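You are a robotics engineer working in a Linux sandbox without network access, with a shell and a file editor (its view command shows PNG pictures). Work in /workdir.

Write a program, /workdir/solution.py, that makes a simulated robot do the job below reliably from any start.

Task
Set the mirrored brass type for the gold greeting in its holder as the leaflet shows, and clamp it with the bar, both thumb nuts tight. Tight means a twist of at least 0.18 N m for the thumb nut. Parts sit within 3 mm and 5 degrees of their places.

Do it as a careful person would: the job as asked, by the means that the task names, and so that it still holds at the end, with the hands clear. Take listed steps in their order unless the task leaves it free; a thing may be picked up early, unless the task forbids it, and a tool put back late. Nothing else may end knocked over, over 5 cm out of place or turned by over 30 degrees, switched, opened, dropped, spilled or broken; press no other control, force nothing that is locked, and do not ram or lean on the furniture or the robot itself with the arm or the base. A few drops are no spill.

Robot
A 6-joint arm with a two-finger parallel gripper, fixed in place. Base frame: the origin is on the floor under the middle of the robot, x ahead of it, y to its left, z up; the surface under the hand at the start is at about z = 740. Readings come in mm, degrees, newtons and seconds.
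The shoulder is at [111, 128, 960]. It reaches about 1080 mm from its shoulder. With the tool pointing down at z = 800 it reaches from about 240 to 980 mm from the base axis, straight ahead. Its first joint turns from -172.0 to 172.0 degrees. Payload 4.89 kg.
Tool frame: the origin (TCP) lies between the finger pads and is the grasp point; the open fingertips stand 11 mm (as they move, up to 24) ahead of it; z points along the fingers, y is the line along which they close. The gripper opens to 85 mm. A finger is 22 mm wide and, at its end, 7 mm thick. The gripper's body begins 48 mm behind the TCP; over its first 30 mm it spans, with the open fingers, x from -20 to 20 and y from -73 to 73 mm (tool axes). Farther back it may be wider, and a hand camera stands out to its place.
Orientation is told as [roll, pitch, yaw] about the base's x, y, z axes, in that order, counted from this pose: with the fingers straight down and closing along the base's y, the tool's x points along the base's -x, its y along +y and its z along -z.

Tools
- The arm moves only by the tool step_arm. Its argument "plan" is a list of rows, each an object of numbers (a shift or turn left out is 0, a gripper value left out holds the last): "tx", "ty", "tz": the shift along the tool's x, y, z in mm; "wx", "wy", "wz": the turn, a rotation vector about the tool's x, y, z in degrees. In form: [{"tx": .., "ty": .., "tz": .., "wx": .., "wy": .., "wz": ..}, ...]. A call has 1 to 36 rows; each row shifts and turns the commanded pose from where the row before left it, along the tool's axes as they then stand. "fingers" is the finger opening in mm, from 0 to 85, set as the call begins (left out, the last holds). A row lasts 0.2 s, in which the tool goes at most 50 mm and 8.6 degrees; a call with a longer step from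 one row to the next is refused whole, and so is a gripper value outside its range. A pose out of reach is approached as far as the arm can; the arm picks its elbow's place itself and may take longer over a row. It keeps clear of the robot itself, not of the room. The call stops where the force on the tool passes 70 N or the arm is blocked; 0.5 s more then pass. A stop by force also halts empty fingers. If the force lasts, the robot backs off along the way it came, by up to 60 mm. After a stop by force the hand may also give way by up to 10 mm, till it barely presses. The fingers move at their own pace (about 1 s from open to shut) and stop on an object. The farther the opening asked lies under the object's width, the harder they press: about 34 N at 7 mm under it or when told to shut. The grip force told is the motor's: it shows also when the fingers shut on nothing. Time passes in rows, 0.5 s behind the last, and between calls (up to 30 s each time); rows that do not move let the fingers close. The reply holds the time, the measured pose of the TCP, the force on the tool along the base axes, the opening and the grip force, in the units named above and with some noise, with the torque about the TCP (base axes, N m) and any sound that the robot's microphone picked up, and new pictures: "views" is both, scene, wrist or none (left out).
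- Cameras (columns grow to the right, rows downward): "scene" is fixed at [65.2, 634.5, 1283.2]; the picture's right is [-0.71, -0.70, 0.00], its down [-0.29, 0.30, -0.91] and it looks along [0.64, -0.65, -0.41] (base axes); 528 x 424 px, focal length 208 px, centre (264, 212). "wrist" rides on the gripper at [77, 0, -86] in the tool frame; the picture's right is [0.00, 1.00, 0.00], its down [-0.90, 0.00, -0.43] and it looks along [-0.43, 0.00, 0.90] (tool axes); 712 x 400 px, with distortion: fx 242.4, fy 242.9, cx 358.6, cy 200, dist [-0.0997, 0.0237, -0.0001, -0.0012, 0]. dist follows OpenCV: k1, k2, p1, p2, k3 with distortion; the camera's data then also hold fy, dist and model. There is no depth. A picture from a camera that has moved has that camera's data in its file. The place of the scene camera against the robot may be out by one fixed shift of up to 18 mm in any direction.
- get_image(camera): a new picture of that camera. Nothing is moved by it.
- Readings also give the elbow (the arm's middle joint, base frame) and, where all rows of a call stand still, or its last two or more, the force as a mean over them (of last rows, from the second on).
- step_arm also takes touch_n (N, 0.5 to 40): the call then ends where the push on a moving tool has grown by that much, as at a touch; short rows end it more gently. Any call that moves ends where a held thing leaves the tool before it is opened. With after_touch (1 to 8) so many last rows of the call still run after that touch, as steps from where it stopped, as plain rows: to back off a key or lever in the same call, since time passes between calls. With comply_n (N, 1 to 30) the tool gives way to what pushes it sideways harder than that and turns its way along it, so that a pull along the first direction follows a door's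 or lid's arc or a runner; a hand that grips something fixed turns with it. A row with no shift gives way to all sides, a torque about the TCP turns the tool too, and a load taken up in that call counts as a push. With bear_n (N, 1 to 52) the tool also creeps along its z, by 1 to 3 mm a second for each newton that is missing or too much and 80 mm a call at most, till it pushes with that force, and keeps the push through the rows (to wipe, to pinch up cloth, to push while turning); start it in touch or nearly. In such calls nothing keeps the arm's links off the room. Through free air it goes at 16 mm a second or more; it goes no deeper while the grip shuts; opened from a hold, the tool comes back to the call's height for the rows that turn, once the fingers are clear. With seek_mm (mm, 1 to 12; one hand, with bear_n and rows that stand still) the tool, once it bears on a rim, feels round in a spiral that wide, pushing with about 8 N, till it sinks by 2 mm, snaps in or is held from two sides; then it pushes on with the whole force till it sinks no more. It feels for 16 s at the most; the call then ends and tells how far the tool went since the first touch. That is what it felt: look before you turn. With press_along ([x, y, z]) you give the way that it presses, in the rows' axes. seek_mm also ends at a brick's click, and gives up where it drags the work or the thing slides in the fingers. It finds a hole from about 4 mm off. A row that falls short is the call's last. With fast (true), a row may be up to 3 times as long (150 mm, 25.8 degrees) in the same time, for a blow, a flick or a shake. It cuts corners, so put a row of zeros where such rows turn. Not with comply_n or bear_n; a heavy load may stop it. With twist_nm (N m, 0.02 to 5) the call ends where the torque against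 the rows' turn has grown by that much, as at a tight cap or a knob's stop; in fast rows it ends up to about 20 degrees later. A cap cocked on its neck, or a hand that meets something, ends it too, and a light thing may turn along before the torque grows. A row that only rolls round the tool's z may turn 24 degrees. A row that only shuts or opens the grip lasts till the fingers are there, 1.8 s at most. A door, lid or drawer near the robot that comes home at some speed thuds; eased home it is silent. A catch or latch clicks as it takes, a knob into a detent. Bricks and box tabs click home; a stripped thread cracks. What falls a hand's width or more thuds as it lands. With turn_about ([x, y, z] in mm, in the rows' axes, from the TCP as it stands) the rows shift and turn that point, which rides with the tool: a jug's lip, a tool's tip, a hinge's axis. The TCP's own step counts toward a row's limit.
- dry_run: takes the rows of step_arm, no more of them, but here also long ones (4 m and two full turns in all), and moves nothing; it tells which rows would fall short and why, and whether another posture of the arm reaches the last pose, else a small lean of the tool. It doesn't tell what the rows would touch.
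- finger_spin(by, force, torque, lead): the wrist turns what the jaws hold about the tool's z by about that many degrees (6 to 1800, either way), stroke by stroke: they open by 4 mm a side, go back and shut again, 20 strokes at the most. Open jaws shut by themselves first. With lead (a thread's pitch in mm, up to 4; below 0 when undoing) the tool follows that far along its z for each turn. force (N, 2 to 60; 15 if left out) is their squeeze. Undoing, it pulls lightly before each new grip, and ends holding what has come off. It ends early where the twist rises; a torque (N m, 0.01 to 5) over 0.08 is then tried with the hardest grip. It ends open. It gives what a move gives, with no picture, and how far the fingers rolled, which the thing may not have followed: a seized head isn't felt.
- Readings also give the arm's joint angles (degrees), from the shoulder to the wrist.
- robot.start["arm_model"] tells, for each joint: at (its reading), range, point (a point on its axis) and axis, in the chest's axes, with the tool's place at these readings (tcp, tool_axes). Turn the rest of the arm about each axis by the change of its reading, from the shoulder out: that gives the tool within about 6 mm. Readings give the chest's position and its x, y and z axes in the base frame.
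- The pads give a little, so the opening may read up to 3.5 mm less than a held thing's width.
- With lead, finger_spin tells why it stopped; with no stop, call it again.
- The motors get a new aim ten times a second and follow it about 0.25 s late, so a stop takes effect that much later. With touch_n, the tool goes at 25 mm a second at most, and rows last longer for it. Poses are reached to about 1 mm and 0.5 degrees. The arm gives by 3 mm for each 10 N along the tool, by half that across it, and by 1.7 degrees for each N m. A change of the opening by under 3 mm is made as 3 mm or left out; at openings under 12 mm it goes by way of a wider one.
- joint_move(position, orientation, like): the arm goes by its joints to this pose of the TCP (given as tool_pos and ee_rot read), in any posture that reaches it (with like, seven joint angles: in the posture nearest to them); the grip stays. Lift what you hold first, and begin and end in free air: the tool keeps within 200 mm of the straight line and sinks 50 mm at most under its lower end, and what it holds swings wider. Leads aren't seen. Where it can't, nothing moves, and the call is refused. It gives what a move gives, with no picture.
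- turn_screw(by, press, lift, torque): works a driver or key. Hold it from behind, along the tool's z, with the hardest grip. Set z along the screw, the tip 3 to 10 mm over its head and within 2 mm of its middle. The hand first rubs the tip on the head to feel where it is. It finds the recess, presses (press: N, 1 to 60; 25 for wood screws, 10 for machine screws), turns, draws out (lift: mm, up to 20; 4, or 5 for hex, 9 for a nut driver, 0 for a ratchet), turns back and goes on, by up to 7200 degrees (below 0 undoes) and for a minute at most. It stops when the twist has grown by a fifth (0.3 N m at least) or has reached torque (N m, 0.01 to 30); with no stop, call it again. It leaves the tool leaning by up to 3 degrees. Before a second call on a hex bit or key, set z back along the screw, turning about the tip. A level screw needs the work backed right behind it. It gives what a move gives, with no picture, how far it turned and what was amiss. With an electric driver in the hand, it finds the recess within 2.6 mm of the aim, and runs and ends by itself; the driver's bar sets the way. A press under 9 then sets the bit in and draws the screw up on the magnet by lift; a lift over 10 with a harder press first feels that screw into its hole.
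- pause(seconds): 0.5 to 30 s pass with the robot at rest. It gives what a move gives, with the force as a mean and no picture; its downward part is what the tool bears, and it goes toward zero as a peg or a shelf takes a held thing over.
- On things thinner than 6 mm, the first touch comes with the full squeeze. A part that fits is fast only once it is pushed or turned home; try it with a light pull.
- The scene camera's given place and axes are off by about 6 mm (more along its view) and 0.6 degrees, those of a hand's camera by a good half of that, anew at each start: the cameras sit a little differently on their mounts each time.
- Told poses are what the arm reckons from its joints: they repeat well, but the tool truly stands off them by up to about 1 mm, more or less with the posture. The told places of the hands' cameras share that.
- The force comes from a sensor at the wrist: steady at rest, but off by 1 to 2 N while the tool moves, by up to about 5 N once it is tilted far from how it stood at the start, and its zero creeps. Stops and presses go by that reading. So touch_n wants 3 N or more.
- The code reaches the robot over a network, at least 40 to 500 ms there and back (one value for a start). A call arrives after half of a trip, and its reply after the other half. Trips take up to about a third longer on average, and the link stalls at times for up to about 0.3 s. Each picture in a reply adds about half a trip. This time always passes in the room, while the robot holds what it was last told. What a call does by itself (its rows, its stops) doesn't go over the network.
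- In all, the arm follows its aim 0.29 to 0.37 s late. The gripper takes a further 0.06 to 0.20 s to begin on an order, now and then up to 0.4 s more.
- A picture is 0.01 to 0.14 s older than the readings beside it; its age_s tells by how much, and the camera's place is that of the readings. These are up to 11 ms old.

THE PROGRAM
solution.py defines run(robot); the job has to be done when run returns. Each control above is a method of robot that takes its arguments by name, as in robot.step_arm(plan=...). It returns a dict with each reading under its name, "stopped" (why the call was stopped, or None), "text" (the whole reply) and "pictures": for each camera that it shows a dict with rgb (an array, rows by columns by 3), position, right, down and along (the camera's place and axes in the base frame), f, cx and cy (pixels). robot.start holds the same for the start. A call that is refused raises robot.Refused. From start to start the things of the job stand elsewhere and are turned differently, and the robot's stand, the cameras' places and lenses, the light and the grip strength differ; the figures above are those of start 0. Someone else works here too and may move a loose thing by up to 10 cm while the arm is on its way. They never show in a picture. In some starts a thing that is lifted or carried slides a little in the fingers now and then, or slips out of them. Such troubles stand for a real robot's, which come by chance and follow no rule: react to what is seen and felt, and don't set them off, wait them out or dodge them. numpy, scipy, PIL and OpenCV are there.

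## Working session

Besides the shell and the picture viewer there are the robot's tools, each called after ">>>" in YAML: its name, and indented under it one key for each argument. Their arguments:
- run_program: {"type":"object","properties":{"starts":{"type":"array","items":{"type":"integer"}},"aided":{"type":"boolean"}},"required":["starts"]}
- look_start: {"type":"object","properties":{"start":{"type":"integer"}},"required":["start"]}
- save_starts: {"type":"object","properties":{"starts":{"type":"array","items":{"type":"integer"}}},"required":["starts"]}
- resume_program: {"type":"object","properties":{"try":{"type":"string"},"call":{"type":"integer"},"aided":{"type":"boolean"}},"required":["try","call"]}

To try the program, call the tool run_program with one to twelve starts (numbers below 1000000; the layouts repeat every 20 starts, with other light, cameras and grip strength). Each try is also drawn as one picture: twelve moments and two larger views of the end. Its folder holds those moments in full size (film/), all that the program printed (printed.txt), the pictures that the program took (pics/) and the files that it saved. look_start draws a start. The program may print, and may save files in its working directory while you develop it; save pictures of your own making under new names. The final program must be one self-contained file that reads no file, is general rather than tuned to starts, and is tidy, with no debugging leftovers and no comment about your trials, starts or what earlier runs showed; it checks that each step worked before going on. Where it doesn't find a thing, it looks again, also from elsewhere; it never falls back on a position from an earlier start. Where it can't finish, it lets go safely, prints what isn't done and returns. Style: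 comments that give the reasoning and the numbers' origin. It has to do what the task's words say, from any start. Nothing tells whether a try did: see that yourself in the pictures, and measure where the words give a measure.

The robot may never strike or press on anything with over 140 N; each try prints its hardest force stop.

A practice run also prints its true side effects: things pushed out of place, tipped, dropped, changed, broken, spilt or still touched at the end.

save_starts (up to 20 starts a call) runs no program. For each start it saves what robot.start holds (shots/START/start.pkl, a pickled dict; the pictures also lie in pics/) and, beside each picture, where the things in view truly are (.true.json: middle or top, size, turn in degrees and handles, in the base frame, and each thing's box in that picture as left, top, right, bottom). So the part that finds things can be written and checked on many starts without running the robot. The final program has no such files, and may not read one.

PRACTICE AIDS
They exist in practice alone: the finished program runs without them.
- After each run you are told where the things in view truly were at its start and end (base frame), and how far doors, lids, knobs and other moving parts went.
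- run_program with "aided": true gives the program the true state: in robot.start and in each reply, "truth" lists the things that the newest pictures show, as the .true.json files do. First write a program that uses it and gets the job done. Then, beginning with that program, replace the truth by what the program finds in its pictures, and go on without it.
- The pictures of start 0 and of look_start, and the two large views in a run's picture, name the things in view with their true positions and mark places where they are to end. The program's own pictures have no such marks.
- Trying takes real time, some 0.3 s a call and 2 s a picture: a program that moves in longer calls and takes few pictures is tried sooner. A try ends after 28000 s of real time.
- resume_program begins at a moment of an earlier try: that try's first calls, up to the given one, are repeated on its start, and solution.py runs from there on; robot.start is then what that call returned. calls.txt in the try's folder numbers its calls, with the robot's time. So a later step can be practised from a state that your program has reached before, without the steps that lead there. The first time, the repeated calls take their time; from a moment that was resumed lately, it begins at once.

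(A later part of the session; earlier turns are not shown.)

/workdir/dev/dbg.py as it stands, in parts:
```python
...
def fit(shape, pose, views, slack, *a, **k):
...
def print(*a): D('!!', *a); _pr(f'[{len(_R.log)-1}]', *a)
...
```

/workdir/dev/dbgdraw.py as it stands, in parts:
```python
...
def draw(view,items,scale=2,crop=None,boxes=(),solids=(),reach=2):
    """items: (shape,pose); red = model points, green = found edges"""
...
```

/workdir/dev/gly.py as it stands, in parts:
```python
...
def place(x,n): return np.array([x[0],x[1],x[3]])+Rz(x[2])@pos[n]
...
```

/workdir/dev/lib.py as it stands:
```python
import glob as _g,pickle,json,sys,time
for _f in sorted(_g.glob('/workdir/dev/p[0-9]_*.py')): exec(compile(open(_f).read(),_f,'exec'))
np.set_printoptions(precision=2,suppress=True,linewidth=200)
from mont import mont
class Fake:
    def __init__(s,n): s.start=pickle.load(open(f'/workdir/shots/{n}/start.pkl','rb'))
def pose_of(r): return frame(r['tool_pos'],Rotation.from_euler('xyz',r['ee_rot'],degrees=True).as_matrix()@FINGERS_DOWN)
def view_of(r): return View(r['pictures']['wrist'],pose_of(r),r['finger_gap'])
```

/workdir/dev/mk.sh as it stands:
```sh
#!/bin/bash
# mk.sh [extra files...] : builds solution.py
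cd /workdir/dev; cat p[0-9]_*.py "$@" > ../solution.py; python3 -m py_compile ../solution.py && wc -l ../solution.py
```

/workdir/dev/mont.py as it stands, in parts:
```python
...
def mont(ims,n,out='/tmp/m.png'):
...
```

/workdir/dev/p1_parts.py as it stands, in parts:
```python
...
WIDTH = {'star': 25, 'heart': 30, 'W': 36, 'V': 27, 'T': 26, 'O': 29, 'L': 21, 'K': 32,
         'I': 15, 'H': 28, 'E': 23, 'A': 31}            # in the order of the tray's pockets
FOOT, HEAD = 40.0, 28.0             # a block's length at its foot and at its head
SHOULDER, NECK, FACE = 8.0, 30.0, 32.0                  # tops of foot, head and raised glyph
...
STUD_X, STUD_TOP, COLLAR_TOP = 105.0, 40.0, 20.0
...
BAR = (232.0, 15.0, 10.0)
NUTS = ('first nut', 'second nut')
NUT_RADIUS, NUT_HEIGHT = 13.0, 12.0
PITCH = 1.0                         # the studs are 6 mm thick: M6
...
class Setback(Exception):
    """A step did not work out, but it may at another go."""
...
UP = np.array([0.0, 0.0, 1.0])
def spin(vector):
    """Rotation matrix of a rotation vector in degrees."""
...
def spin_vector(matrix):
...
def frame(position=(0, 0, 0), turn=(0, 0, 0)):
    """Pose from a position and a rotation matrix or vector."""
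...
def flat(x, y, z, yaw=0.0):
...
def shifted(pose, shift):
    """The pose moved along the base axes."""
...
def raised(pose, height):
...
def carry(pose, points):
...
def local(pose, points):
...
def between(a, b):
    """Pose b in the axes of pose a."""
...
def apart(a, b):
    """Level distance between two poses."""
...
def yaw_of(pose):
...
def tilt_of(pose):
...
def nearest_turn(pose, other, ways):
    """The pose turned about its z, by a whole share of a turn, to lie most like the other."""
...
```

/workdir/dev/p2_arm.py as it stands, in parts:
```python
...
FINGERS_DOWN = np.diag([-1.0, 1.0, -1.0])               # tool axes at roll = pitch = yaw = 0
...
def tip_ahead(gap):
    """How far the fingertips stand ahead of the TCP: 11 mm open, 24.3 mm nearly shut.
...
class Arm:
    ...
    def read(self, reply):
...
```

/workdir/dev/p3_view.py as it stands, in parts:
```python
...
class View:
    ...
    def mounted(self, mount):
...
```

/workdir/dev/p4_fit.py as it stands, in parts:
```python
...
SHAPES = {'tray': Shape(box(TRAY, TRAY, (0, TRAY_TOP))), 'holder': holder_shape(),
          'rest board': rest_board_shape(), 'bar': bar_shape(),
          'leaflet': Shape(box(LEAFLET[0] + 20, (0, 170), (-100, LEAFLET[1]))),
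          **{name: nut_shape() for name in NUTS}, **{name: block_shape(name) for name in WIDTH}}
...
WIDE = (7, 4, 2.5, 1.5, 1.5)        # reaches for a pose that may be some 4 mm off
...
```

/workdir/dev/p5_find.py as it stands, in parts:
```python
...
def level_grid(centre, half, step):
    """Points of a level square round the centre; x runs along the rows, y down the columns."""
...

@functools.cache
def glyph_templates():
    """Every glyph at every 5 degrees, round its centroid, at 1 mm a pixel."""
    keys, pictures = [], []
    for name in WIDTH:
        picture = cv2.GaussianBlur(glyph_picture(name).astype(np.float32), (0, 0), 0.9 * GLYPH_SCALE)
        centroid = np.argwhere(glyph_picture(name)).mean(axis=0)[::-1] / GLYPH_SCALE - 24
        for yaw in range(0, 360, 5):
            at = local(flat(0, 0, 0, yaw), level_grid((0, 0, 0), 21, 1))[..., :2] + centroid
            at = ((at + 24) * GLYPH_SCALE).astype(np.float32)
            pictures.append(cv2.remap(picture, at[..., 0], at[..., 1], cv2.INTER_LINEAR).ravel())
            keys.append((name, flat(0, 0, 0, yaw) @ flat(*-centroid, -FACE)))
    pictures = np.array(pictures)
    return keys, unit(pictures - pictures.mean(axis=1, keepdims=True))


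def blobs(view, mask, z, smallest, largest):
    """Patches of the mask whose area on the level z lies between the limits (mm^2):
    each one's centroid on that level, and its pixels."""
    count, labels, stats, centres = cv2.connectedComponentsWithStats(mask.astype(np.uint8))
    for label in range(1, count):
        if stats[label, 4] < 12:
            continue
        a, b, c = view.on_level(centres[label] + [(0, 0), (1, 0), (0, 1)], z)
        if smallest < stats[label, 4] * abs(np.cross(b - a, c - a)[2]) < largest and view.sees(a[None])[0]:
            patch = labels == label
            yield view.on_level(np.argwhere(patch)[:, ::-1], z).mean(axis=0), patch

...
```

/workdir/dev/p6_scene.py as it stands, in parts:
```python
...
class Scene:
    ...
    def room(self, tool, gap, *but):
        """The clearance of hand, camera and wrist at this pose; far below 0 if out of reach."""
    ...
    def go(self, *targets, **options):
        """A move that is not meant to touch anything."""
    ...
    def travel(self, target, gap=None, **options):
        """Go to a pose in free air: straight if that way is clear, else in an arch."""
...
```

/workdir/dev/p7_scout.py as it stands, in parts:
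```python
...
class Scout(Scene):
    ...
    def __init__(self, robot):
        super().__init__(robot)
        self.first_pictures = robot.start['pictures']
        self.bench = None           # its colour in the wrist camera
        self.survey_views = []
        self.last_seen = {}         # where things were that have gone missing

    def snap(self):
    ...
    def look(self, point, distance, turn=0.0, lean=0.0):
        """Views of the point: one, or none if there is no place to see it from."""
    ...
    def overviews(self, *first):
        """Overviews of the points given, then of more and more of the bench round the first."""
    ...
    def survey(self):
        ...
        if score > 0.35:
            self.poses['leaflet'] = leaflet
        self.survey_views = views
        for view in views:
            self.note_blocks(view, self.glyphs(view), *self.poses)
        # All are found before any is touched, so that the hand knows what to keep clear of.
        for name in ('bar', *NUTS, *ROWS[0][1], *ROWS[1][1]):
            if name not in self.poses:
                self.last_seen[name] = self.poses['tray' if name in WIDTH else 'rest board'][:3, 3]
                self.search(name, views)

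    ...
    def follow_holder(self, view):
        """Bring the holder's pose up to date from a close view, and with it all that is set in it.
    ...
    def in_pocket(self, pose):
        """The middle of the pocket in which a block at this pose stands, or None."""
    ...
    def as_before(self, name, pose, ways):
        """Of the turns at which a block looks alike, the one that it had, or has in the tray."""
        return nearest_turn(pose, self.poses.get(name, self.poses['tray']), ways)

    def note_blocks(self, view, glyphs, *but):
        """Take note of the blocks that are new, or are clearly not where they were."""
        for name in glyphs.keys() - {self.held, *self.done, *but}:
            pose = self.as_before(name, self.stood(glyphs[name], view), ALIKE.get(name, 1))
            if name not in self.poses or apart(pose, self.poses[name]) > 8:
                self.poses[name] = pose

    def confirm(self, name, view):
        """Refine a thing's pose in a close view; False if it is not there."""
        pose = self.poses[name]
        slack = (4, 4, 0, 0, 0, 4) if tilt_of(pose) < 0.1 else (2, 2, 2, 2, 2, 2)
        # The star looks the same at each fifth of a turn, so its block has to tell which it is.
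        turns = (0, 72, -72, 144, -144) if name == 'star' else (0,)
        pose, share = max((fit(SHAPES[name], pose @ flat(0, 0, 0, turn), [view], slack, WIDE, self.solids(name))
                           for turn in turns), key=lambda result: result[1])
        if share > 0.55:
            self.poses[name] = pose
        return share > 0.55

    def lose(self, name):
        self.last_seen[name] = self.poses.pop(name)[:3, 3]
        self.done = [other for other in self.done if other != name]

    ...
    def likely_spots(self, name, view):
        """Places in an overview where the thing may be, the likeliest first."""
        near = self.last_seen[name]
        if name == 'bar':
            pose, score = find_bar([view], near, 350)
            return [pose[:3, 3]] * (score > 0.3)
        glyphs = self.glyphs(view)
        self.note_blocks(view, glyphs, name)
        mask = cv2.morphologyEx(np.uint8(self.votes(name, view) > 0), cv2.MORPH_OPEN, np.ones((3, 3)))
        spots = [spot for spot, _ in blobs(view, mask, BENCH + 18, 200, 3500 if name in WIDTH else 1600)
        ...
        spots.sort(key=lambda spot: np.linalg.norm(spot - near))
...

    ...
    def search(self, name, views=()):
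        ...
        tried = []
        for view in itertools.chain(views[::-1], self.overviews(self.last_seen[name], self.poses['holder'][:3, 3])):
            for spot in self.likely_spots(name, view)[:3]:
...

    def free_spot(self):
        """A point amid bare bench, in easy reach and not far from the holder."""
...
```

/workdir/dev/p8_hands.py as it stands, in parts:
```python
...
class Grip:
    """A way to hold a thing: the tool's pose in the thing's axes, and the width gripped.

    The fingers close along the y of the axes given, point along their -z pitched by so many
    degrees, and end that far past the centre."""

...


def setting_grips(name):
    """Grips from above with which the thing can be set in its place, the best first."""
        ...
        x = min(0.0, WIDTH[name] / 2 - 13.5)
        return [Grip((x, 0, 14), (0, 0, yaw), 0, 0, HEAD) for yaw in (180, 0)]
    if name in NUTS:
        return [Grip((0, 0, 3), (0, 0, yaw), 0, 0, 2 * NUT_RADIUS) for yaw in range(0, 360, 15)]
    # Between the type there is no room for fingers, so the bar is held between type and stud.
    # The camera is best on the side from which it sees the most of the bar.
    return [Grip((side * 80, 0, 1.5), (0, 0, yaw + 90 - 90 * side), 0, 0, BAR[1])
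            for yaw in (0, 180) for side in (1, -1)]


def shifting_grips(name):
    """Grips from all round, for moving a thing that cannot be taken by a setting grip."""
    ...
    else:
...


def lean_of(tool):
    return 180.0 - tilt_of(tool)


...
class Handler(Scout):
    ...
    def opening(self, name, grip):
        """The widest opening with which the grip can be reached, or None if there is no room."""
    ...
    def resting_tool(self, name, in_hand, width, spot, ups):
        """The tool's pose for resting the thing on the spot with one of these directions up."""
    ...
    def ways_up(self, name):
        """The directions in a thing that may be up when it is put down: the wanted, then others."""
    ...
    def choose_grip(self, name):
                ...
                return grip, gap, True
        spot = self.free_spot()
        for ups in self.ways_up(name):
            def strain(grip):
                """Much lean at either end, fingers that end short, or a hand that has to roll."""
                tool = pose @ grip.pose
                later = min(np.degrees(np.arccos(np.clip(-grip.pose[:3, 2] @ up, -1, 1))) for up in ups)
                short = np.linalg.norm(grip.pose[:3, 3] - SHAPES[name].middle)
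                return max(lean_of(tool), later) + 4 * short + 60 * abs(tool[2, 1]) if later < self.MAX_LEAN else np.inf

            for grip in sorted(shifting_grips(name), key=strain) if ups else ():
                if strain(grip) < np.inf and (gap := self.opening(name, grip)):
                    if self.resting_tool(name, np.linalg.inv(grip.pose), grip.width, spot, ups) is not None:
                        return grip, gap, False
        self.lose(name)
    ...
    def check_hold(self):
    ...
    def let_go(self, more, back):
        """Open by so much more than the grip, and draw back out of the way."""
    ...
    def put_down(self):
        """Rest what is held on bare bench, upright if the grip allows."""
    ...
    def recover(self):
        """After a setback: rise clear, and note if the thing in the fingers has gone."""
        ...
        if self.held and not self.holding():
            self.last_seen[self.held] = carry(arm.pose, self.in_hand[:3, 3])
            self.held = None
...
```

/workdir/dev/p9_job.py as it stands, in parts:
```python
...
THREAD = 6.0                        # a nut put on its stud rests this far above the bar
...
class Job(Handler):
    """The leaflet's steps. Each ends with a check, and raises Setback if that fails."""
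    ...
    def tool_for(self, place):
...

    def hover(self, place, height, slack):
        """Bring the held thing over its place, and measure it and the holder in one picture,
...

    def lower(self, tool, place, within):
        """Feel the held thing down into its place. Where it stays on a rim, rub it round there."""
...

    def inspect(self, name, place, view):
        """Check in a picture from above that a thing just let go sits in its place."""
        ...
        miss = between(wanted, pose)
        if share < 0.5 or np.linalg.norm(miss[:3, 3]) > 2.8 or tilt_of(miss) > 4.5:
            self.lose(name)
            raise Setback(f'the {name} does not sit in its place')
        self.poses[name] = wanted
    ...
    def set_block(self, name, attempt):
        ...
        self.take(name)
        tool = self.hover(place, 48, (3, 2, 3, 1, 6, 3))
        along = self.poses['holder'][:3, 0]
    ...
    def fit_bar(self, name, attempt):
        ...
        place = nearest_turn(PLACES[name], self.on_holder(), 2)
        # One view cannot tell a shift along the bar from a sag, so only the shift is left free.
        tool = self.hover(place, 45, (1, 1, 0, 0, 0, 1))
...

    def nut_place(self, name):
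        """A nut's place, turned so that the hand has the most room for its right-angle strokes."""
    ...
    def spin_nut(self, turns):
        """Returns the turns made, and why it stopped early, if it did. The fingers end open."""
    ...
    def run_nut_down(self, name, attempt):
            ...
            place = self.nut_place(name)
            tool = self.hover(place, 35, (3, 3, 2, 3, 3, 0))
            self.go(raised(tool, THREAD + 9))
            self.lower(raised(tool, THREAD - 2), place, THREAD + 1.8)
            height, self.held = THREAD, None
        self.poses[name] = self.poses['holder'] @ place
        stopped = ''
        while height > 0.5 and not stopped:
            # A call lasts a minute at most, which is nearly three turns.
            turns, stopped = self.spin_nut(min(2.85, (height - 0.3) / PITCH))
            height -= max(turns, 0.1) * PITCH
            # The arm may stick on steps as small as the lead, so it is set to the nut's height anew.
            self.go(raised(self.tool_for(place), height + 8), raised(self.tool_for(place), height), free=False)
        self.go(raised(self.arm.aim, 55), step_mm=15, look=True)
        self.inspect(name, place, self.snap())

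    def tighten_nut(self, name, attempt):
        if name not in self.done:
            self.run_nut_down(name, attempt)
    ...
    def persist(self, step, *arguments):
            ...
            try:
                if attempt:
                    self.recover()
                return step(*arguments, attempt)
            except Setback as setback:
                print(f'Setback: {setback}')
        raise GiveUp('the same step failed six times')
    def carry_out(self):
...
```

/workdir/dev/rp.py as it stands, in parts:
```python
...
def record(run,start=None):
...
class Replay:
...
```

```bash
cd /workdir/dev; cat > v8.py <<'E'
from rp import *
from dbgdraw import draw
log=record(22,6); R=Replay(log,143); j=Job(R)
import builtins
_h=Job.follow_holder
try: j.carry_out()
except End: pass
v=view_of(log[143][2]).mounted(j.arm.mount)
p0=pose_of(log[143][2])@j.in_hand
res=[]
for dz in (0,-4,-8,-12):
  for dx in (-4,0,4):
    for pt in (-10,0,10):
        p,sh=fit(SHAPES['H'],p0@frame((dx,0,dz),(0,pt,0)),[v],(3,2,3,1,6,3),WIDE); d=between(p0,p); res.append((round(sh,2),d[:3,3],spin_vector(d[:3,:3]),(dx,dz,pt),p))
res.sort(key=lambda r:-r[0])
for r in res[:8]: print(r[:4])
ims=[draw(v,[(SHAPES['H'],res[0][4])],3,(carry(p0,UP*20),90,70))]
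R=Replay(log,168); j=Job(R)
try: j.carry_out()
except End: pass
for n,p in j.poses.items(): print(n,p[:3,3],round(yaw_of(p)))
print(j.last_seen)
mont(ims,1)
E
python3 v8.py
```

```text
Setback: stopped in row 7: the held thing left the tool; the commanded pose is now the measured one
(0.77, array([-0.02, -0.05, -6.96]), array([-0.03,  1.29,  0.28]), (0, -4, 10))
(0.77, array([-0.51, -0.04, -7.53]), array([-0.03,  1.39,  0.22]), (-4, -8, 0))
(0.77, array([-0.74, -0.04, -7.65]), array([-0.03,  1.63,  0.2 ]), (-4, -8, 10))
(0.77, array([-1.02, -0.04, -8.04]), array([-0.03,  1.61,  0.19]), (-4, -12, 0))
(0.76, array([-0.34, -0.03, -7.24]), array([-0.01,  1.47,  0.22]), (-4, -4, 10))
(0.76, array([-0.19, -0.04, -7.27]), array([-0.02,  1.2 ,  0.27]), (0, -8, 0))
(0.76, array([ 0.14, -0.05, -6.98]), array([-0.04,  1.  ,  0.33]), (4, -8, 0))
(0.76, array([-0.37, -0.05, -7.57]), array([-0.04,  1.11,  0.28]), (0, -12, -10))
Setback: stopped in row 7: the held thing left the tool; the commanded pose is now the measured one
Setback: the H sat askew in the fingers
Setback: there is no room to grip the L
tray [598.08  28.83 740.  ] -98
A [692.5  106.59 747.  ] -97
O [593.93  -0.96 747.  ] -95
K [610.96 118.01 747.  ] -98
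V [529.48 129.84 747.  ] -99
heart [512.14  11.33 747.  ] -99
E [683.94  46.77 747.  ] -99
holder [ 683.2 -270.4  740. ] 86
rest board [ 613.53 -518.31  740.  ] -84
leaflet [ 773.16 -258.93  740.  ] -90
bar [ 610.17 -488.43  759.  ] 6
first nut [ 563.07 -530.66  749.  ] -113
second nut [ 732.3  -566.49  749.  ] -97
star [ 664.01 -216.12  752.  ] 86
W [ 662.13 -246.56  752.  ] 86
I [ 660.56 -272.01  752.  ] 86
T [ 659.3  -292.47  752.  ] 86
H [ 657.64 -319.42  752.  ] 86
{'bar': array([ 613.53, -518.31,  740.  ]), 'first nut': array([ 613.53, -518.31,  740.  ]), 'second nut': array([ 613.53, -518.31,  740.  ]), 'I': array([ 483.67, -241.2 ,  739.58]), 'H': array([ 483.63, -241.1 ,  748.2 ]), 'L': array([534.6 , 127.19, 747.  ])}
```

```bash
cd /workdir/dev; python3 - <<'E'
def sub(s,a,b):
    assert s.count(a)==1,(s.count(a),a); return s.replace(a,b)
s=open('p7_scout.py').read()
s=sub(s,"self.last_seen = {}         # where things were that have gone missing","self.last_seen = {}         # the poses that things had before they went missing")
s=sub(s,"self.poses['tray' if name in WIDTH else 'rest board'][:3, 3]","self.poses['tray' if name in WIDTH else 'rest board']")
s=sub(s,"""        return nearest_turn(pose, self.poses.get(name, self.poses['tray']), ways)""","""        return nearest_turn(pose, {**self.last_seen, **self.poses}.get(name, self.poses['tray']), ways)""")
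s=sub(s,"""            if name not in self.poses or apart(pose, self.poses[name]) > 8:
                self.poses[name] = pose
""","""            if self.in_pocket(pose) and abs(yaw_of(between(self.poses['tray'], pose))) < 20:
                pose = flat(*pose[:3, 3], yaw_of(self.poses['tray']))
            # A half hidden glyph may pass for another, so a place that is taken stays so.
            if all(apart(pose, known) > 10 for other, known in self.poses.items() if other in WIDTH):
                self.poses[name] = pose
""")
s=sub(s,"""        # The star looks the same at each fifth of a turn, so its block has to tell which it is.
        turns = (0, 72, -72, 144, -144) if name == 'star' else (0,)
""","""        # The star looks the same at each fifth of a turn, and the O much the same at any
        # turn, so there the block has to tell.
        turns = {'star': (0, 72, -72, 144, -144), 'O': (0, 6, -6, 12, -12)}.get(name, (0,))
""")
s=sub(s,"self.last_seen[name] = self.poses.pop(name)[:3, 3]","self.last_seen[name] = self.poses.pop(name)")
s=sub(s,"near = self.last_seen[name]\n","near = self.last_seen[name][:3, 3]\n")
s=sub(s,"""        for view in itertools.chain(views[::-1], self.overviews(self.last_seen[name], self.poses['holder'][:3, 3])):""","""        more_views = self.overviews(self.last_seen[name][:3, 3], self.poses['holder'][:3, 3])
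        for view in itertools.chain(views[::-1], more_views):""")
open('p7_scout.py','w').write(s)

s=open('p8_hands.py').read()
s=sub(s,s[s.index("    The fingers close along the y of the axes"):s.index("def setting_grips")],'''    The fingers close along the y of the axes given and point along their -z, pitched by so
    many degrees. Their ends lie that far past the centre and aside of it."""

    def __init__(self, centre, axes, width, pitch=0, past=0, aside=0):
        turn = spin(axes) @ spin((0, pitch, 0)) @ FINGERS_DOWN
        self.pose = frame(centre, turn) @ frame((aside, 0, past - tip_ahead(width)))
        self.width = width
        self.hold = 1.0             # how much of the contact needed for a firm hold it has


''')
s=sub(s,"Grip((x, 0, 14), (0, 0, yaw), 0, 0, HEAD)","Grip((x, 0, 14), (0, 0, yaw), HEAD)")
s=sub(s,"Grip((0, 0, 3), (0, 0, yaw), 0, 0, 2 * NUT_RADIUS)","Grip((0, 0, 2.5), (0, 0, yaw), 2 * NUT_RADIUS)")
s=sub(s,"(0, 0, yaw + 90 - 90 * side), 0, 0, BAR[1])","(0, 0, yaw + 90 - 90 * side), BAR[1])")
s=sub(s,s[s.index("def shifting_grips"):s.index("def lean_of")],'''@functools.cache
def shifting_grips(name):
    """Grips from all round, for moving a thing that cannot be taken by a setting grip."""
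    # Pairs of faces: their middle, their axes, how far apart they are, and their size.
    if name in WIDTH:
        faces = [((0, 0, 19), (0, 0, yaw), HEAD, (WIDTH[name], NECK - SHOULDER)) for yaw in (0, 180)]
        faces += [((0, 0, 15), (0, 0, yaw), WIDTH[name], (HEAD, NECK)) for yaw in (90, -90)]
        faces += [((0, 0, 16), (roll, 0, 0), FACE, (WIDTH[name] - 6, HEAD - 6)) for roll in (90, -90)]
    elif name in NUTS:
        faces = [((0, 0, 6), (0, 0, yaw), 2 * NUT_RADIUS, (4, NUT_HEIGHT)) for yaw in range(0, 360, 20)]
    else:
        faces = [((x, 0, 5), (0, 0, yaw), BAR[1], (22, BAR[2])) for x in (0, 30, -30) for yaw in (0, 180)]
    grips = []
    for centre, axes, width, (across, high) in faces:
        spots = level_grid((0, 0, 0), 4, 1).reshape(-1, 3)[:, (0, 2, 1)] * (across / 9, 0, high / 9)
        spots = carry(frame(centre, axes), spots)
        for pitch, past, aside in itertools.product(range(0, 360, 10), (9, 6, 3, 0, -3), (0, -5, 5)):
            grip = Grip(centre, axes, width, pitch, past, aside)
            x, _, z = local(grip.pose, spots).T
            # The outermost 1.5 mm of a pad may miss; 220 mm^2, or most of a small face, is firm.
            share = np.mean((np.abs(x) < 9.5) & (z < tip_ahead(width) - 1.5))
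            grip.hold = min(1.0, share / min(0.7, 220 / (across * high)))
            grips += [grip] * int(grip.hold > 0.45)
    return grips


''')
s=sub(s,s[s.index("        spot = self.free_spot()\n        for ups in"):s.index("        self.lose(name)\n        raise Setback(f'there is no room")],'''        spot = self.free_spot()
        for ups in filter(None, self.ways_up(name)):
            def strain(grip):
                """Much lean now or when putting down, a slight hold, or a hand that has to roll."""
                tool = pose @ grip.pose
                lean = max(lean_of(tool), np.degrees(np.arccos(min(1.0, np.max(ups @ -grip.pose[:3, 2])))))
                return lean + 50 * (1 - grip.hold) + 60 * abs(tool[2, 1]) if lean < self.MAX_LEAN else np.inf

            for grip in sorted((g for g in shifting_grips(name) if strain(g) < np.inf), key=strain):
                if gap := self.opening(name, grip):
                    if self.resting_tool(name, np.linalg.inv(grip.pose), grip.width, spot, ups) is not None:
                        return grip, gap, False
''')
s=sub(s,"self.last_seen[self.held] = carry(arm.pose, self.in_hand[:3, 3])","self.last_seen[self.held] = arm.pose @ self.in_hand")
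open('p8_hands.py','w').write(s)

s=open('p9_job.py').read()
s=sub(s,s[s.index("    def hover("):s.index("    def lower(")],'''    def hover(self, place, offset, slack):
        """Bring the held thing to an offset from its place, and measure it and the holder in
        one picture, so that the camera's own errors cancel. Returns the tool's pose for the place.

        A thing that slides in the fingers mostly sinks; slack is how far off it may be besides.
        What sits so that the fingers would not go into the holder is put down to be taken anew."""
        name = self.held
        for _ in range(3):
            planned = self.tool_for(place)
            self.travel(shifted(planned, self.poses['holder'][:3, :3] @ offset), step_mm=20, look=True)
            self.check_hold()
            view, believed = self.snap(), self.arm.pose @ self.in_hand
            pose, share = fit(SHAPES[name], believed, [view], slack, WIDE)
            for sunk in (4, 8, 12):
                other = fit(SHAPES[name], raised(believed, -sunk), [view], slack, WIDE)
                pose, share = other if other[1] > share + 0.08 else (pose, share)
            if share > 0.55:
                self.in_hand = between(self.arm.pose, pose)
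            if not self.follow_holder(view):
                continue
            tool = self.tool_for(place)
            askew = tilt_of(self.grip.pose @ self.in_hand) > 8 or self.room(tool, self.grip.width + 4) < 0.3
            if share <= 0.55 or askew:
                self.put_down()
                raise Setback(f'the {name} sat askew in the fingers')
            if apart(tool, planned) < 12:
                return tool
        raise Setback('the holder does not stay put')

''')
s=sub(s,"self.hover(place, 48, (3, 2, 3, 1, 6, 3))","self.hover(place, (0, 0, 48), (1.5, 2, 3, 1, 5, 3))")
s=sub(s,s[s.index("        # One view cannot tell a shift along the bar"):s.index("    def nut_place")],'''        # It is measured beside the holder, since its edges are lost against the dark type. One
        # view cannot tell a sag from a shift along the bar, which the pads hardly allow.
        side = np.sign(local(self.poses['holder'], (0, 0, 0))[1]) or 1
        tool = self.hover(place, (0, 65 * side, 45), (0.3, 1, 3, 0, 0, 1))
        self.go(raised(tool, 45), raised(tool, 30), step_mm=15)
        self.lower(tool, place, 2.0)
        self.let_go(10, 50)
        self.inspect(name, place, self.view_holder())

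''')
s=sub(s,'''    def inspect(self''','''    def view_holder(self):
        """A view of the whole holder, lying across the picture."""
        middle = carry(self.poses['holder'], UP * COLLAR_TOP)
        turn = yaw_of(self.poses['holder']) - np.degrees(np.arctan2(middle[1], middle[0]))
        for view in self.look(middle, 230, turn % 180 - 90):
            return view
        raise Setback('there is no room to look at the holder')

    def inspect(self''')
s=sub(s,"if share < 0.5 or np.linalg.norm(miss[:3, 3]) > 2.8","if share < (0.65 if name == 'bar' else 0.5) or np.linalg.norm(miss[:3, 3]) > 2.8")
s=sub(s,"self.hover(place, 35, (3, 3, 2, 3, 3, 0))","self.hover(place, (0, 0, 35), (1.5, 2, 3, 3, 3, 0))")
s=sub(s,"""            height, self.held = THREAD, None
        self.poses[name] = self.poses['holder'] @ place
        stopped = ''
        while height > 0.5 and not stopped:
            # A call lasts a minute at most, which is nearly three turns.
            turns, stopped = self.spin_nut(min(2.85, (height - 0.3) / PITCH))
            height -= max(turns, 0.1) * PITCH
            # The arm may stick on steps as small as the lead, so it is set to the nut's height anew.
            self.go(raised(self.tool_for(place), height + 8), raised(self.tool_for(place), height), free=False)
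""","""            height, self.held = THREAD, None
            self.in_hand[2, 3] = self.grip.pose[2, 3]       # as it is gripped from the first turn on
        self.poses[name] = self.poses['holder'] @ place
        # One turn takes up the thread. A call lasts a minute at most, which is nearly three.
        for most in (1.0, 2.5, 2.5, 2.5):
            if height < 0.5:
                break
            turns, stopped = self.spin_nut(min(most, (height - 0.3) / PITCH))
            height -= turns * PITCH
            if stopped:
                break
            # The arm may stick on steps as small as the lead, so it is set to the nut's height anew.
            self.go(raised(self.tool_for(place), height + 8), raised(self.tool_for(place), height), free=False)
""")
s=sub(s,"""                if attempt:
                    self.recover()
""","""                if attempt:
                    self.recover()
                if self.held and attempt % 3 == 2:      # twice in vain with one grip: take it anew
                    self.put_down()
""")
open('p9_job.py','w').write(s)
E
./mk.sh dbg.py; python3 -c "
from lib import *
for n in ['I','bar','first nut']:
    t=time.time(); print(len(shifting_grips(n)),time.time()-t)
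"
```

```text
1872 ../solution.py
2684 0.30812549591064453
2400 0.31488966941833496
6804 0.9338092803955078
```

>>> run_program:
  starts: [1,3,4,5,8,9]

```text
start 1: the program ran to its end; ended at 471 s after 132 calls; force stops 0; side effects: none; picture: runs/023_start1/film.png
truly, at the start (base frame, mm): type holder middle [666.0, 190.0, 760.0], turned 35.0 degrees; brass star block middle [505.0, 256.0, 763.0], turned -55.0 degrees; letter w block middle [436.0, 355.0, 763.0], turned -55.0 degrees; letter i block middle [639.0, 351.0, 763.0], turned -55.0 degrees; letter t block middle [572.0, 304.0, 763.0], turned -55.0 degrees; letter h block middle [605.0, 400.0, 763.0], turned -55.0 degrees; letter l block middle [503.0, 402.0, 763.0], turned -55.0 degrees; letter o block middle [538.0, 353.0, 763.0], turned -55.0 degrees; letter v block middle [402.0, 404.0, 763.0], turned -55.0 degrees; letter e block middle [570.0, 449.0, 763.0], turned -55.0 degrees; brass heart block middle [471.0, 306.0, 763.0], turned -55.0 degrees; clamp bar middle [862.0, 61.0, 764.0], turned 43.0 degrees; thumb nut middle [926.0, 197.0, 746.0], turned 139.0 degrees
truly, at the end (base frame, mm): type holder middle [666.0, 190.0, 760.0], turned 35.0 degrees; brass star block middle [697.0, 239.0, 768.0], turned 35.0 degrees; letter w block middle [672.0, 222.0, 768.0], turned 35.0 degrees; letter i block middle [651.0, 207.0, 768.0], turned 35.0 degrees; letter t block middle [634.0, 195.0, 768.0], turned 35.0 degrees; letter h block middle [612.0, 180.0, 768.0], turned 35.0 degrees; letter l block middle [656.0, 273.0, 750.0], turned -39.0 degrees; letter o block middle [538.0, 353.0, 763.0], turned -55.0 degrees; letter v block middle [402.0, 404.0,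 763.0], turned -55.0 degrees; letter e block middle [570.0, 449.0, 763.0], turned -55.0 degrees; brass heart block middle [471.0, 306.0, 763.0], turned -55.0 degrees; clamp bar middle [862.0, 61.0, 764.0], turned 43.0 degrees; thumb nut middle [926.0, 197.0, 746.0], turned 139.0 degrees; type board middle [521.0, 377.0, 746.0], turned -55.0 degrees; leaflet middle [905.0, 396.0, 873.0], turned -45.0 degrees; letter a block middle [536.0, 498.0, 763.0], turned -55.0 degrees
[101] Setback: stopped in row 23: the held thing left the tool; the commanded pose is now the measured one
[107] Setback: there is no room to grip the L
[113] Setback: there is no room to grip the L
[119] Setback: there is no room to grip the L
[125] Setback: there is no room to grip the L
[131] Setback: there is no room to grip the L
[131] Cannot go on: the same step failed six times
[132] Not done: L not in place, O not in place, V not in place, E not in place, heart not in place, bar not in place, first nut not in place, second nut not in place, first nut not tight, second nut not tight

start 3: the program ran to its end; ended at 786 s after 259 calls; force stops 0; side effects: none; picture: runs/023_start3/film.png
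truly, at the start (base frame, mm): type holder middle [663.0, 270.0, 760.0], turned -149.0 degrees; brass star block middle [528.0, 351.0, 763.0], turned -39.0 degrees; letter w block middle [435.0, 427.0, 763.0], turned -39.0 degrees; letter i block middle [632.0, 479.0, 763.0], turned -39.0 degrees; letter t block middle [580.0, 415.0, 763.0], turned -39.0 degrees; letter h block middle [586.0, 517.0, 763.0], turned -39.0 degrees; letter l block middle [487.0, 491.0, 763.0], turned -39.0 degrees; letter o block middle [534.0, 453.0, 763.0], turned -39.0 degrees; letter v block middle [389.0, 465.0, 763.0], turned -39.0 degrees; letter e block middle [539.0, 554.0, 763.0], turned -39.0 degrees; brass heart block middle [482.0, 389.0, 763.0], turned -39.0 degrees; clamp bar middle [881.0, 133.0, 764.0], turned 46.0 degrees; thumb nut middle [1008.0, 132.0, 755.0], turned -34.0 degrees; thumb nut middle [971.0, 77.0, 755.0], turned 146.0 degrees
truly, at the end (base frame, mm): type holder middle [663.0, 270.0, 760.0], turned -149.0 degrees; brass star block middle [697.0, 317.0, 768.0], turned 31.0 degrees; letter w block middle [671.0, 301.0, 768.0], turned 31.0 degrees; letter i block middle [649.0, 288.0, 768.0], turned 31.0 degrees; letter t block middle [632.0, 277.0, 768.0], turned 31.0 degrees; letter h block middle [608.0, 264.0, 768.0], turned 31.0 degrees; letter l block middle [723.0, 277.0, 773.0], turned 31.0 degrees; letter o block middle [701.0, 265.0, 772.0], turned 32.0 degrees; letter v block middle [676.0, 252.0, 768.0], turned 31.0 degrees; letter e block middle [655.0, 239.0, 768.0], turned 31.0 degrees; brass heart block middle [632.0, 225.0, 768.0], turned 31.0 degrees; clamp bar middle [577.0, 327.0, 745.0], turned 52.0 degrees; type board middle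 [510.0, 472.0, 746.0], turned -39.0 degrees; letter k block middle [441.0, 529.0, 763.0], turned -39.0 degrees; letter a block middle [492.0, 592.0, 763.0], turned -39.0 degrees; leaflet middle [905.0, 466.0, 873.0], turned -45.0 degrees
[24] Setback: stopped in row 4: the held thing left the tool; the commanded pose is now the measured one
[88] Setback: stopped in row 7: the held thing left the tool; the commanded pose is now the measured one
[199] Setback: stopped in row 4: the held thing left the tool; the commanded pose is now the measured one
[228] Setback: stopped in row 7: the held thing left the tool; the commanded pose is now the measured one
[234] Setback: there is no room to grip the bar
[240] Setback: there is no room to grip the bar
[246] Setback: there is no room to grip the bar
[252] Setback: there is no room to grip the bar
[258] Setback: there is no room to grip the bar
[258] Cannot go on: the same step failed six times
[259] Not done: bar not in place, first nut not in place, second nut not in place, first nut not tight, second nut not tight

start 4: the program ran to its end; ended at 513 s after 171 calls; force stops 0; side effects: ft bar is still touched; picture: runs/023_start4/film.png
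truly, at the start (base frame, mm): type holder middle [626.0, 293.0, 760.0], turned 94.0 degrees; brass star block middle [451.0, 396.0, 763.0], turned -48.0 degrees; letter w block middle [371.0, 486.0, 763.0], turned -48.0 degrees; letter i block middle [574.0, 505.0, 763.0], turned -48.0 degrees; letter t block middle [513.0, 450.0, 763.0], turned -48.0 degrees; letter h block middle [534.0, 550.0, 763.0], turned -48.0 degrees; letter l block middle [433.0, 540.0, 763.0], turned -48.0 degrees; letter o block middle [473.0, 495.0, 763.0], turned -48.0 degrees; letter v block middle [332.0, 530.0, 763.0], turned -48.0 degrees; letter e block middle [494.0, 595.0, 763.0], turned -48.0 degrees; brass heart block middle [411.0, 441.0, 763.0], turned -48.0 degrees; clamp bar middle [847.0, 168.0, 764.0], turned 47.0 degrees; thumb nut middle [932.0, 191.0, 755.0], turned 40.0 degrees; thumb nut middle [978.0, 165.0, 755.0], turned 139.0 degrees; clamp board middle [869.0, 147.0, 749.0], turned -43.0 degrees
truly, at the end (base frame, mm): type holder middle [626.0, 293.0, 760.0], turned 94.0 degrees; brass star block middle [600.0, 345.0, 768.0], turned 94.0 degrees; letter w block middle [602.0, 314.0, 768.0], turned 94.0 degrees; letter i block middle [604.0, 289.0, 768.0], turned 94.0 degrees; letter t block middle [605.0, 269.0, 768.0], turned 94.0 degrees; letter h block middle [607.0, 242.0, 768.0], turned 94.0 degrees; letter l block middle [645.0, 350.0, 768.0], turned 94.0 degrees; letter o block middle [647.0, 325.0, 768.0], turned 94.0 degrees; letter v block middle [648.0, 297.0, 768.0], turned 94.0 degrees; letter e block middle [650.0, 272.0, 768.0], turned 94.0 degrees; brass heart block middle [652.0, 245.0, 768.0], turned 93.0 degrees; clamp bar middle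 [561.0, 288.0, 811.0], turned 94.0 degrees; thumb nut middle [932.0, 191.0, 755.0], turned 40.0 degrees; thumb nut middle [978.0, 165.0, 755.0], turned 139.0 degrees; clamp board middle [869.0, 147.0, 749.0], turned -43.0 degrees; type board middle [453.0, 518.0, 746.0], turned -48.0 degrees
[171] Cannot go on: there is no place to put the bar down
[171] The hand could not be brought clear: there is no place to put the bar down
[171] Not done: bar not in place, first nut not in place, second nut not in place, first nut not tight, second nut not tight

start 5: the program ran to its end; ended at 551 s after 183 calls; force stops 0; side effects: ft bar is still touched; picture: runs/023_start5/film.png
truly, at the start (base frame, mm): type holder middle [712.0, 275.0, 760.0], turned 67.0 degrees; brass star block middle [561.0, 398.0, 763.0], turned -45.0 degrees; letter w block middle [476.0, 483.0, 763.0], turned -45.0 degrees; letter i block middle [740.0, 511.0, 756.0], turned -32.0 degrees; letter t block middle [619.0, 456.0, 763.0], turned -45.0 degrees; letter h block middle [634.0, 556.0, 763.0], turned -45.0 degrees; letter l block middle [534.0, 541.0, 763.0], turned -45.0 degrees; letter o block middle [576.0, 499.0, 763.0], turned -45.0 degrees; letter v block middle [433.0, 525.0, 763.0], turned -45.0 degrees; letter e block middle [592.0, 599.0, 763.0], turned -45.0 degrees; brass heart block middle [518.0, 441.0, 763.0], turned -45.0 degrees; clamp bar middle [902.0, 173.0, 764.0], turned 45.0 degrees; thumb nut middle [1030.0, 183.0, 755.0], turned -151.0 degrees; thumb nut middle [951.0, 66.0, 752.0], turned -165.0 degrees
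truly, at the end (base frame, mm): type holder middle [712.0, 275.0, 760.0], turned 67.0 degrees; brass star block middle [711.0, 333.0, 768.0], turned 67.0 degrees; letter w block middle [700.0, 305.0, 768.0], turned 67.0 degrees; letter i block middle [690.0, 281.0, 768.0], turned 67.0 degrees; letter t block middle [682.0, 262.0, 768.0], turned 67.0 degrees; letter h block middle [671.0, 237.0, 768.0], turned 67.0 degrees; letter l block middle [753.0, 317.0, 768.0], turned 67.0 degrees; letter o block middle [744.0, 294.0, 768.0], turned 67.0 degrees; letter v block middle [733.0, 268.0, 768.0], turned 67.0 degrees; letter e block middle [723.0, 245.0, 768.0], turned 67.0 degrees; brass heart block middle [713.0, 221.0, 768.0], turned 67.0 degrees; clamp bar middle [651.0, 299.0, 810.0], turned 67.0 degrees; type board middle [555.0, 520.0, 746.0], turned -45.0 degrees; clamp board middle [923.0, 152.0, 749.0], turned -45.0 degrees; letter k block middle [491.0, 583.0, 763.0], turned -45.0 degrees; leaflet middle [931.0, 516.0, 873.0], turned -44.0 degrees
[97] Setback: stopped in row 4: the held thing left the tool; the commanded pose is now the measured one
[183] Cannot go on: there is no place to put the bar down
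[183] The hand could not be brought clear: there is no place to put the bar down
[183] Not done: bar not in place, first nut not in place, second nut not in place, first nut not tight, second nut not tight

start 8: the program ran to its end; ended at 1202 s after 278 calls; force stops 0; side effects: none; picture: runs/023_start8/film.png
truly, at the start (base frame, mm): type holder middle [415.0, 552.0, 760.0], turned -65.0 degrees; brass star block middle [122.0, 473.0, 756.0], turned 90.0 degrees; letter w block middle [95.0, 528.0, 763.0], turned 0.0 degrees; letter i block middle [215.0, 692.0, 763.0], turned 0.0 degrees; letter t block middle [215.0, 610.0, 763.0], turned 0.0 degrees; letter h block middle [155.0, 692.0, 763.0], turned 0.0 degrees; letter l block middle [95.0, 610.0, 763.0], turned 0.0 degrees; letter o block middle [155.0, 610.0, 763.0], turned 0.0 degrees; letter v block middle [35.0, 528.0, 763.0], turned 0.0 degrees; letter e block middle [95.0, 692.0, 763.0], turned 0.0 degrees; brass heart block middle [155.0, 528.0, 763.0], turned 0.0 degrees; clamp bar middle [616.0, 622.0, 764.0], turned 89.0 degrees; thumb nut middle [730.0, 634.0, 751.0], turned -30.0 degrees; thumb nut middle [558.0, 745.0, 746.0], turned -13.0 degrees
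truly, at the end (base frame, mm): type holder middle [415.0, 552.0, 760.0], turned -65.0 degrees; brass star block middle [372.0, 591.0, 768.0], turned 115.0 degrees; letter w block middle [385.0, 564.0, 768.0], turned 115.0 degrees; letter i block middle [396.0, 541.0, 768.0], turned 115.0 degrees; letter t block middle [405.0, 522.0, 768.0], turned 115.0 degrees; letter h block middle [416.0, 498.0, 768.0], turned 115.0 degrees; letter l block middle [412.0, 612.0, 768.0], turned 115.0 degrees; letter o block middle [422.0, 589.0, 768.0], turned 115.0 degrees; letter v block middle [434.0, 564.0, 768.0], turned 115.0 degrees; letter e block middle [445.0, 541.0, 768.0], turned 115.0 degrees; brass heart block middle [456.0, 517.0, 768.0], turned 115.0 degrees; clamp bar middle [415.0, 553.0, 765.0], turned 115.0 degrees; thumb nut middle [370.0, 647.0, 776.0], turned 8.0 degrees; thumb nut middle [460.0, 458.0, 776.0], turned -82.0 degrees; leaflet middle [410.0, 870.0, 873.0], turned 0.0 degrees; type board middle [125.0, 610.0, 746.0], turned 0.0 degrees
[26] Setback: stopped in row 5: the held thing left the tool; the commanded pose is now the measured one
[63] Setback: the I is not where it was
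[191] Setback: stopped in row 3: the held thing left the tool; the commanded pose is now the measured one
[278] The type is set and clamped, both nuts tight.

start 9: the program ran to its end; ended at 1142 s after 242 calls; force stops 0; side effects: none; picture: runs/023_start9/film.png
truly, at the start (base frame, mm): type holder middle [677.0, 328.0, 760.0], turned -122.0 degrees; brass star block middle [472.0, 455.0, 763.0], turned -47.0 degrees; letter w block middle [389.0, 543.0, 763.0], turned -47.0 degrees; letter i block middle [591.0, 568.0, 763.0], turned -47.0 degrees; letter t block middle [531.0, 511.0, 763.0], turned -47.0 degrees; letter h block middle [550.0, 611.0, 763.0], turned -47.0 degrees; letter l block middle [449.0, 599.0, 763.0], turned -47.0 degrees; letter o block middle [490.0, 555.0, 763.0], turned -47.0 degrees; letter v block middle [348.0, 586.0, 763.0], turned -47.0 degrees; letter e block middle [509.0, 655.0, 763.0], turned -47.0 degrees; brass heart block middle [431.0, 499.0, 763.0], turned -47.0 degrees; clamp bar middle [838.0, 230.0, 764.0], turned 52.0 degrees; thumb nut middle [921.0, 263.0, 755.0], turned 80.0 degrees; thumb nut middle [824.0, 296.0, 752.0], turned 92.0 degrees; type board middle [470.0, 577.0, 746.0], turned -47.0 degrees
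truly, at the end (base frame, mm): type holder middle [677.0, 328.0, 760.0], turned -122.0 degrees; brass star block middle [686.0, 385.0, 768.0], turned 58.0 degrees; letter w block middle [670.0, 359.0, 768.0], turned 58.0 degrees; letter i block middle [657.0, 337.0, 768.0], turned 58.0 degrees; letter t block middle [646.0, 320.0, 768.0], turned 58.0 degrees; letter h block middle [632.0, 297.0, 768.0], turned 58.0 degrees; letter l block middle [726.0, 363.0, 768.0], turned 58.0 degrees; letter o block middle [712.0, 342.0, 768.0], turned 58.0 degrees; letter v block middle [697.0, 318.0, 768.0], turned 58.0 degrees; letter e block middle [684.0, 297.0, 768.0], turned 58.0 degrees; brass heart block middle [670.0, 274.0, 768.0], turned 58.0 degrees; clamp bar middle [678.0, 328.0, 765.0], turned 58.0 degrees; thumb nut middle [733.0, 417.0, 776.0], turned 58.0 degrees; leaflet middle [871.0, 572.0, 873.0], turned -45.0 degrees; clamp board middle [862.0, 212.0, 749.0], turned -38.0 degrees; type board middle [470.0, 577.0, 746.0], turned -47.0 degrees
[98] Setback: stopped in row 19: the held thing left the tool; the commanded pose is now the measured one
[242] The type is set and clamped, both nuts tight.
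```

```bash
cd /workdir/dev; ls; wc -l p*.py; cat mk.sh
```

```text
GL.pkl
base.py
cal7.pkl
dbg.py
dbgdraw.py
dims.py
dims2.py
ex1.py
ex10.py
ex11.py
ex12.py
ex13.py
ex2.py
ex3.py
ex4.py
ex5.py
ex6.py
ex7.py
ex8.py
ex9.py
gly.py
gly2.py
gly3.py
holder7.pkl
lg.py
lib.py
load.py
mk.sh
mont.py
p1_parts.py
p2_arm.py
p3_view.py
p4_fit.py
p5_find.py
p6_scene.py
p7_scout.py
p8_hands.py
p9_job.py
r.py
rp.py
sv.py
t1.py
t2.py
t3.py
t4.py
t5.py
t6.py
v1.py
v2.py
v3.py
v4.py
v5.py
v6.py
v7.py
v8.py
x6.npy
  154 p1_parts.py
  202 p2_arm.py
   65 p3_view.py
  218 p4_fit.py
  268 p5_find.py
  109 p6_scene.py
  307 p7_scout.py
  222 p8_hands.py
  261 p9_job.py
 1806 total
#!/bin/bash
# mk.sh [extra files...] : builds solution.py
cd /workdir/dev; cat p[0-9]_*.py "$@" > ../solution.py; python3 -m py_compile ../solution.py && wc -l ../solution.py
```

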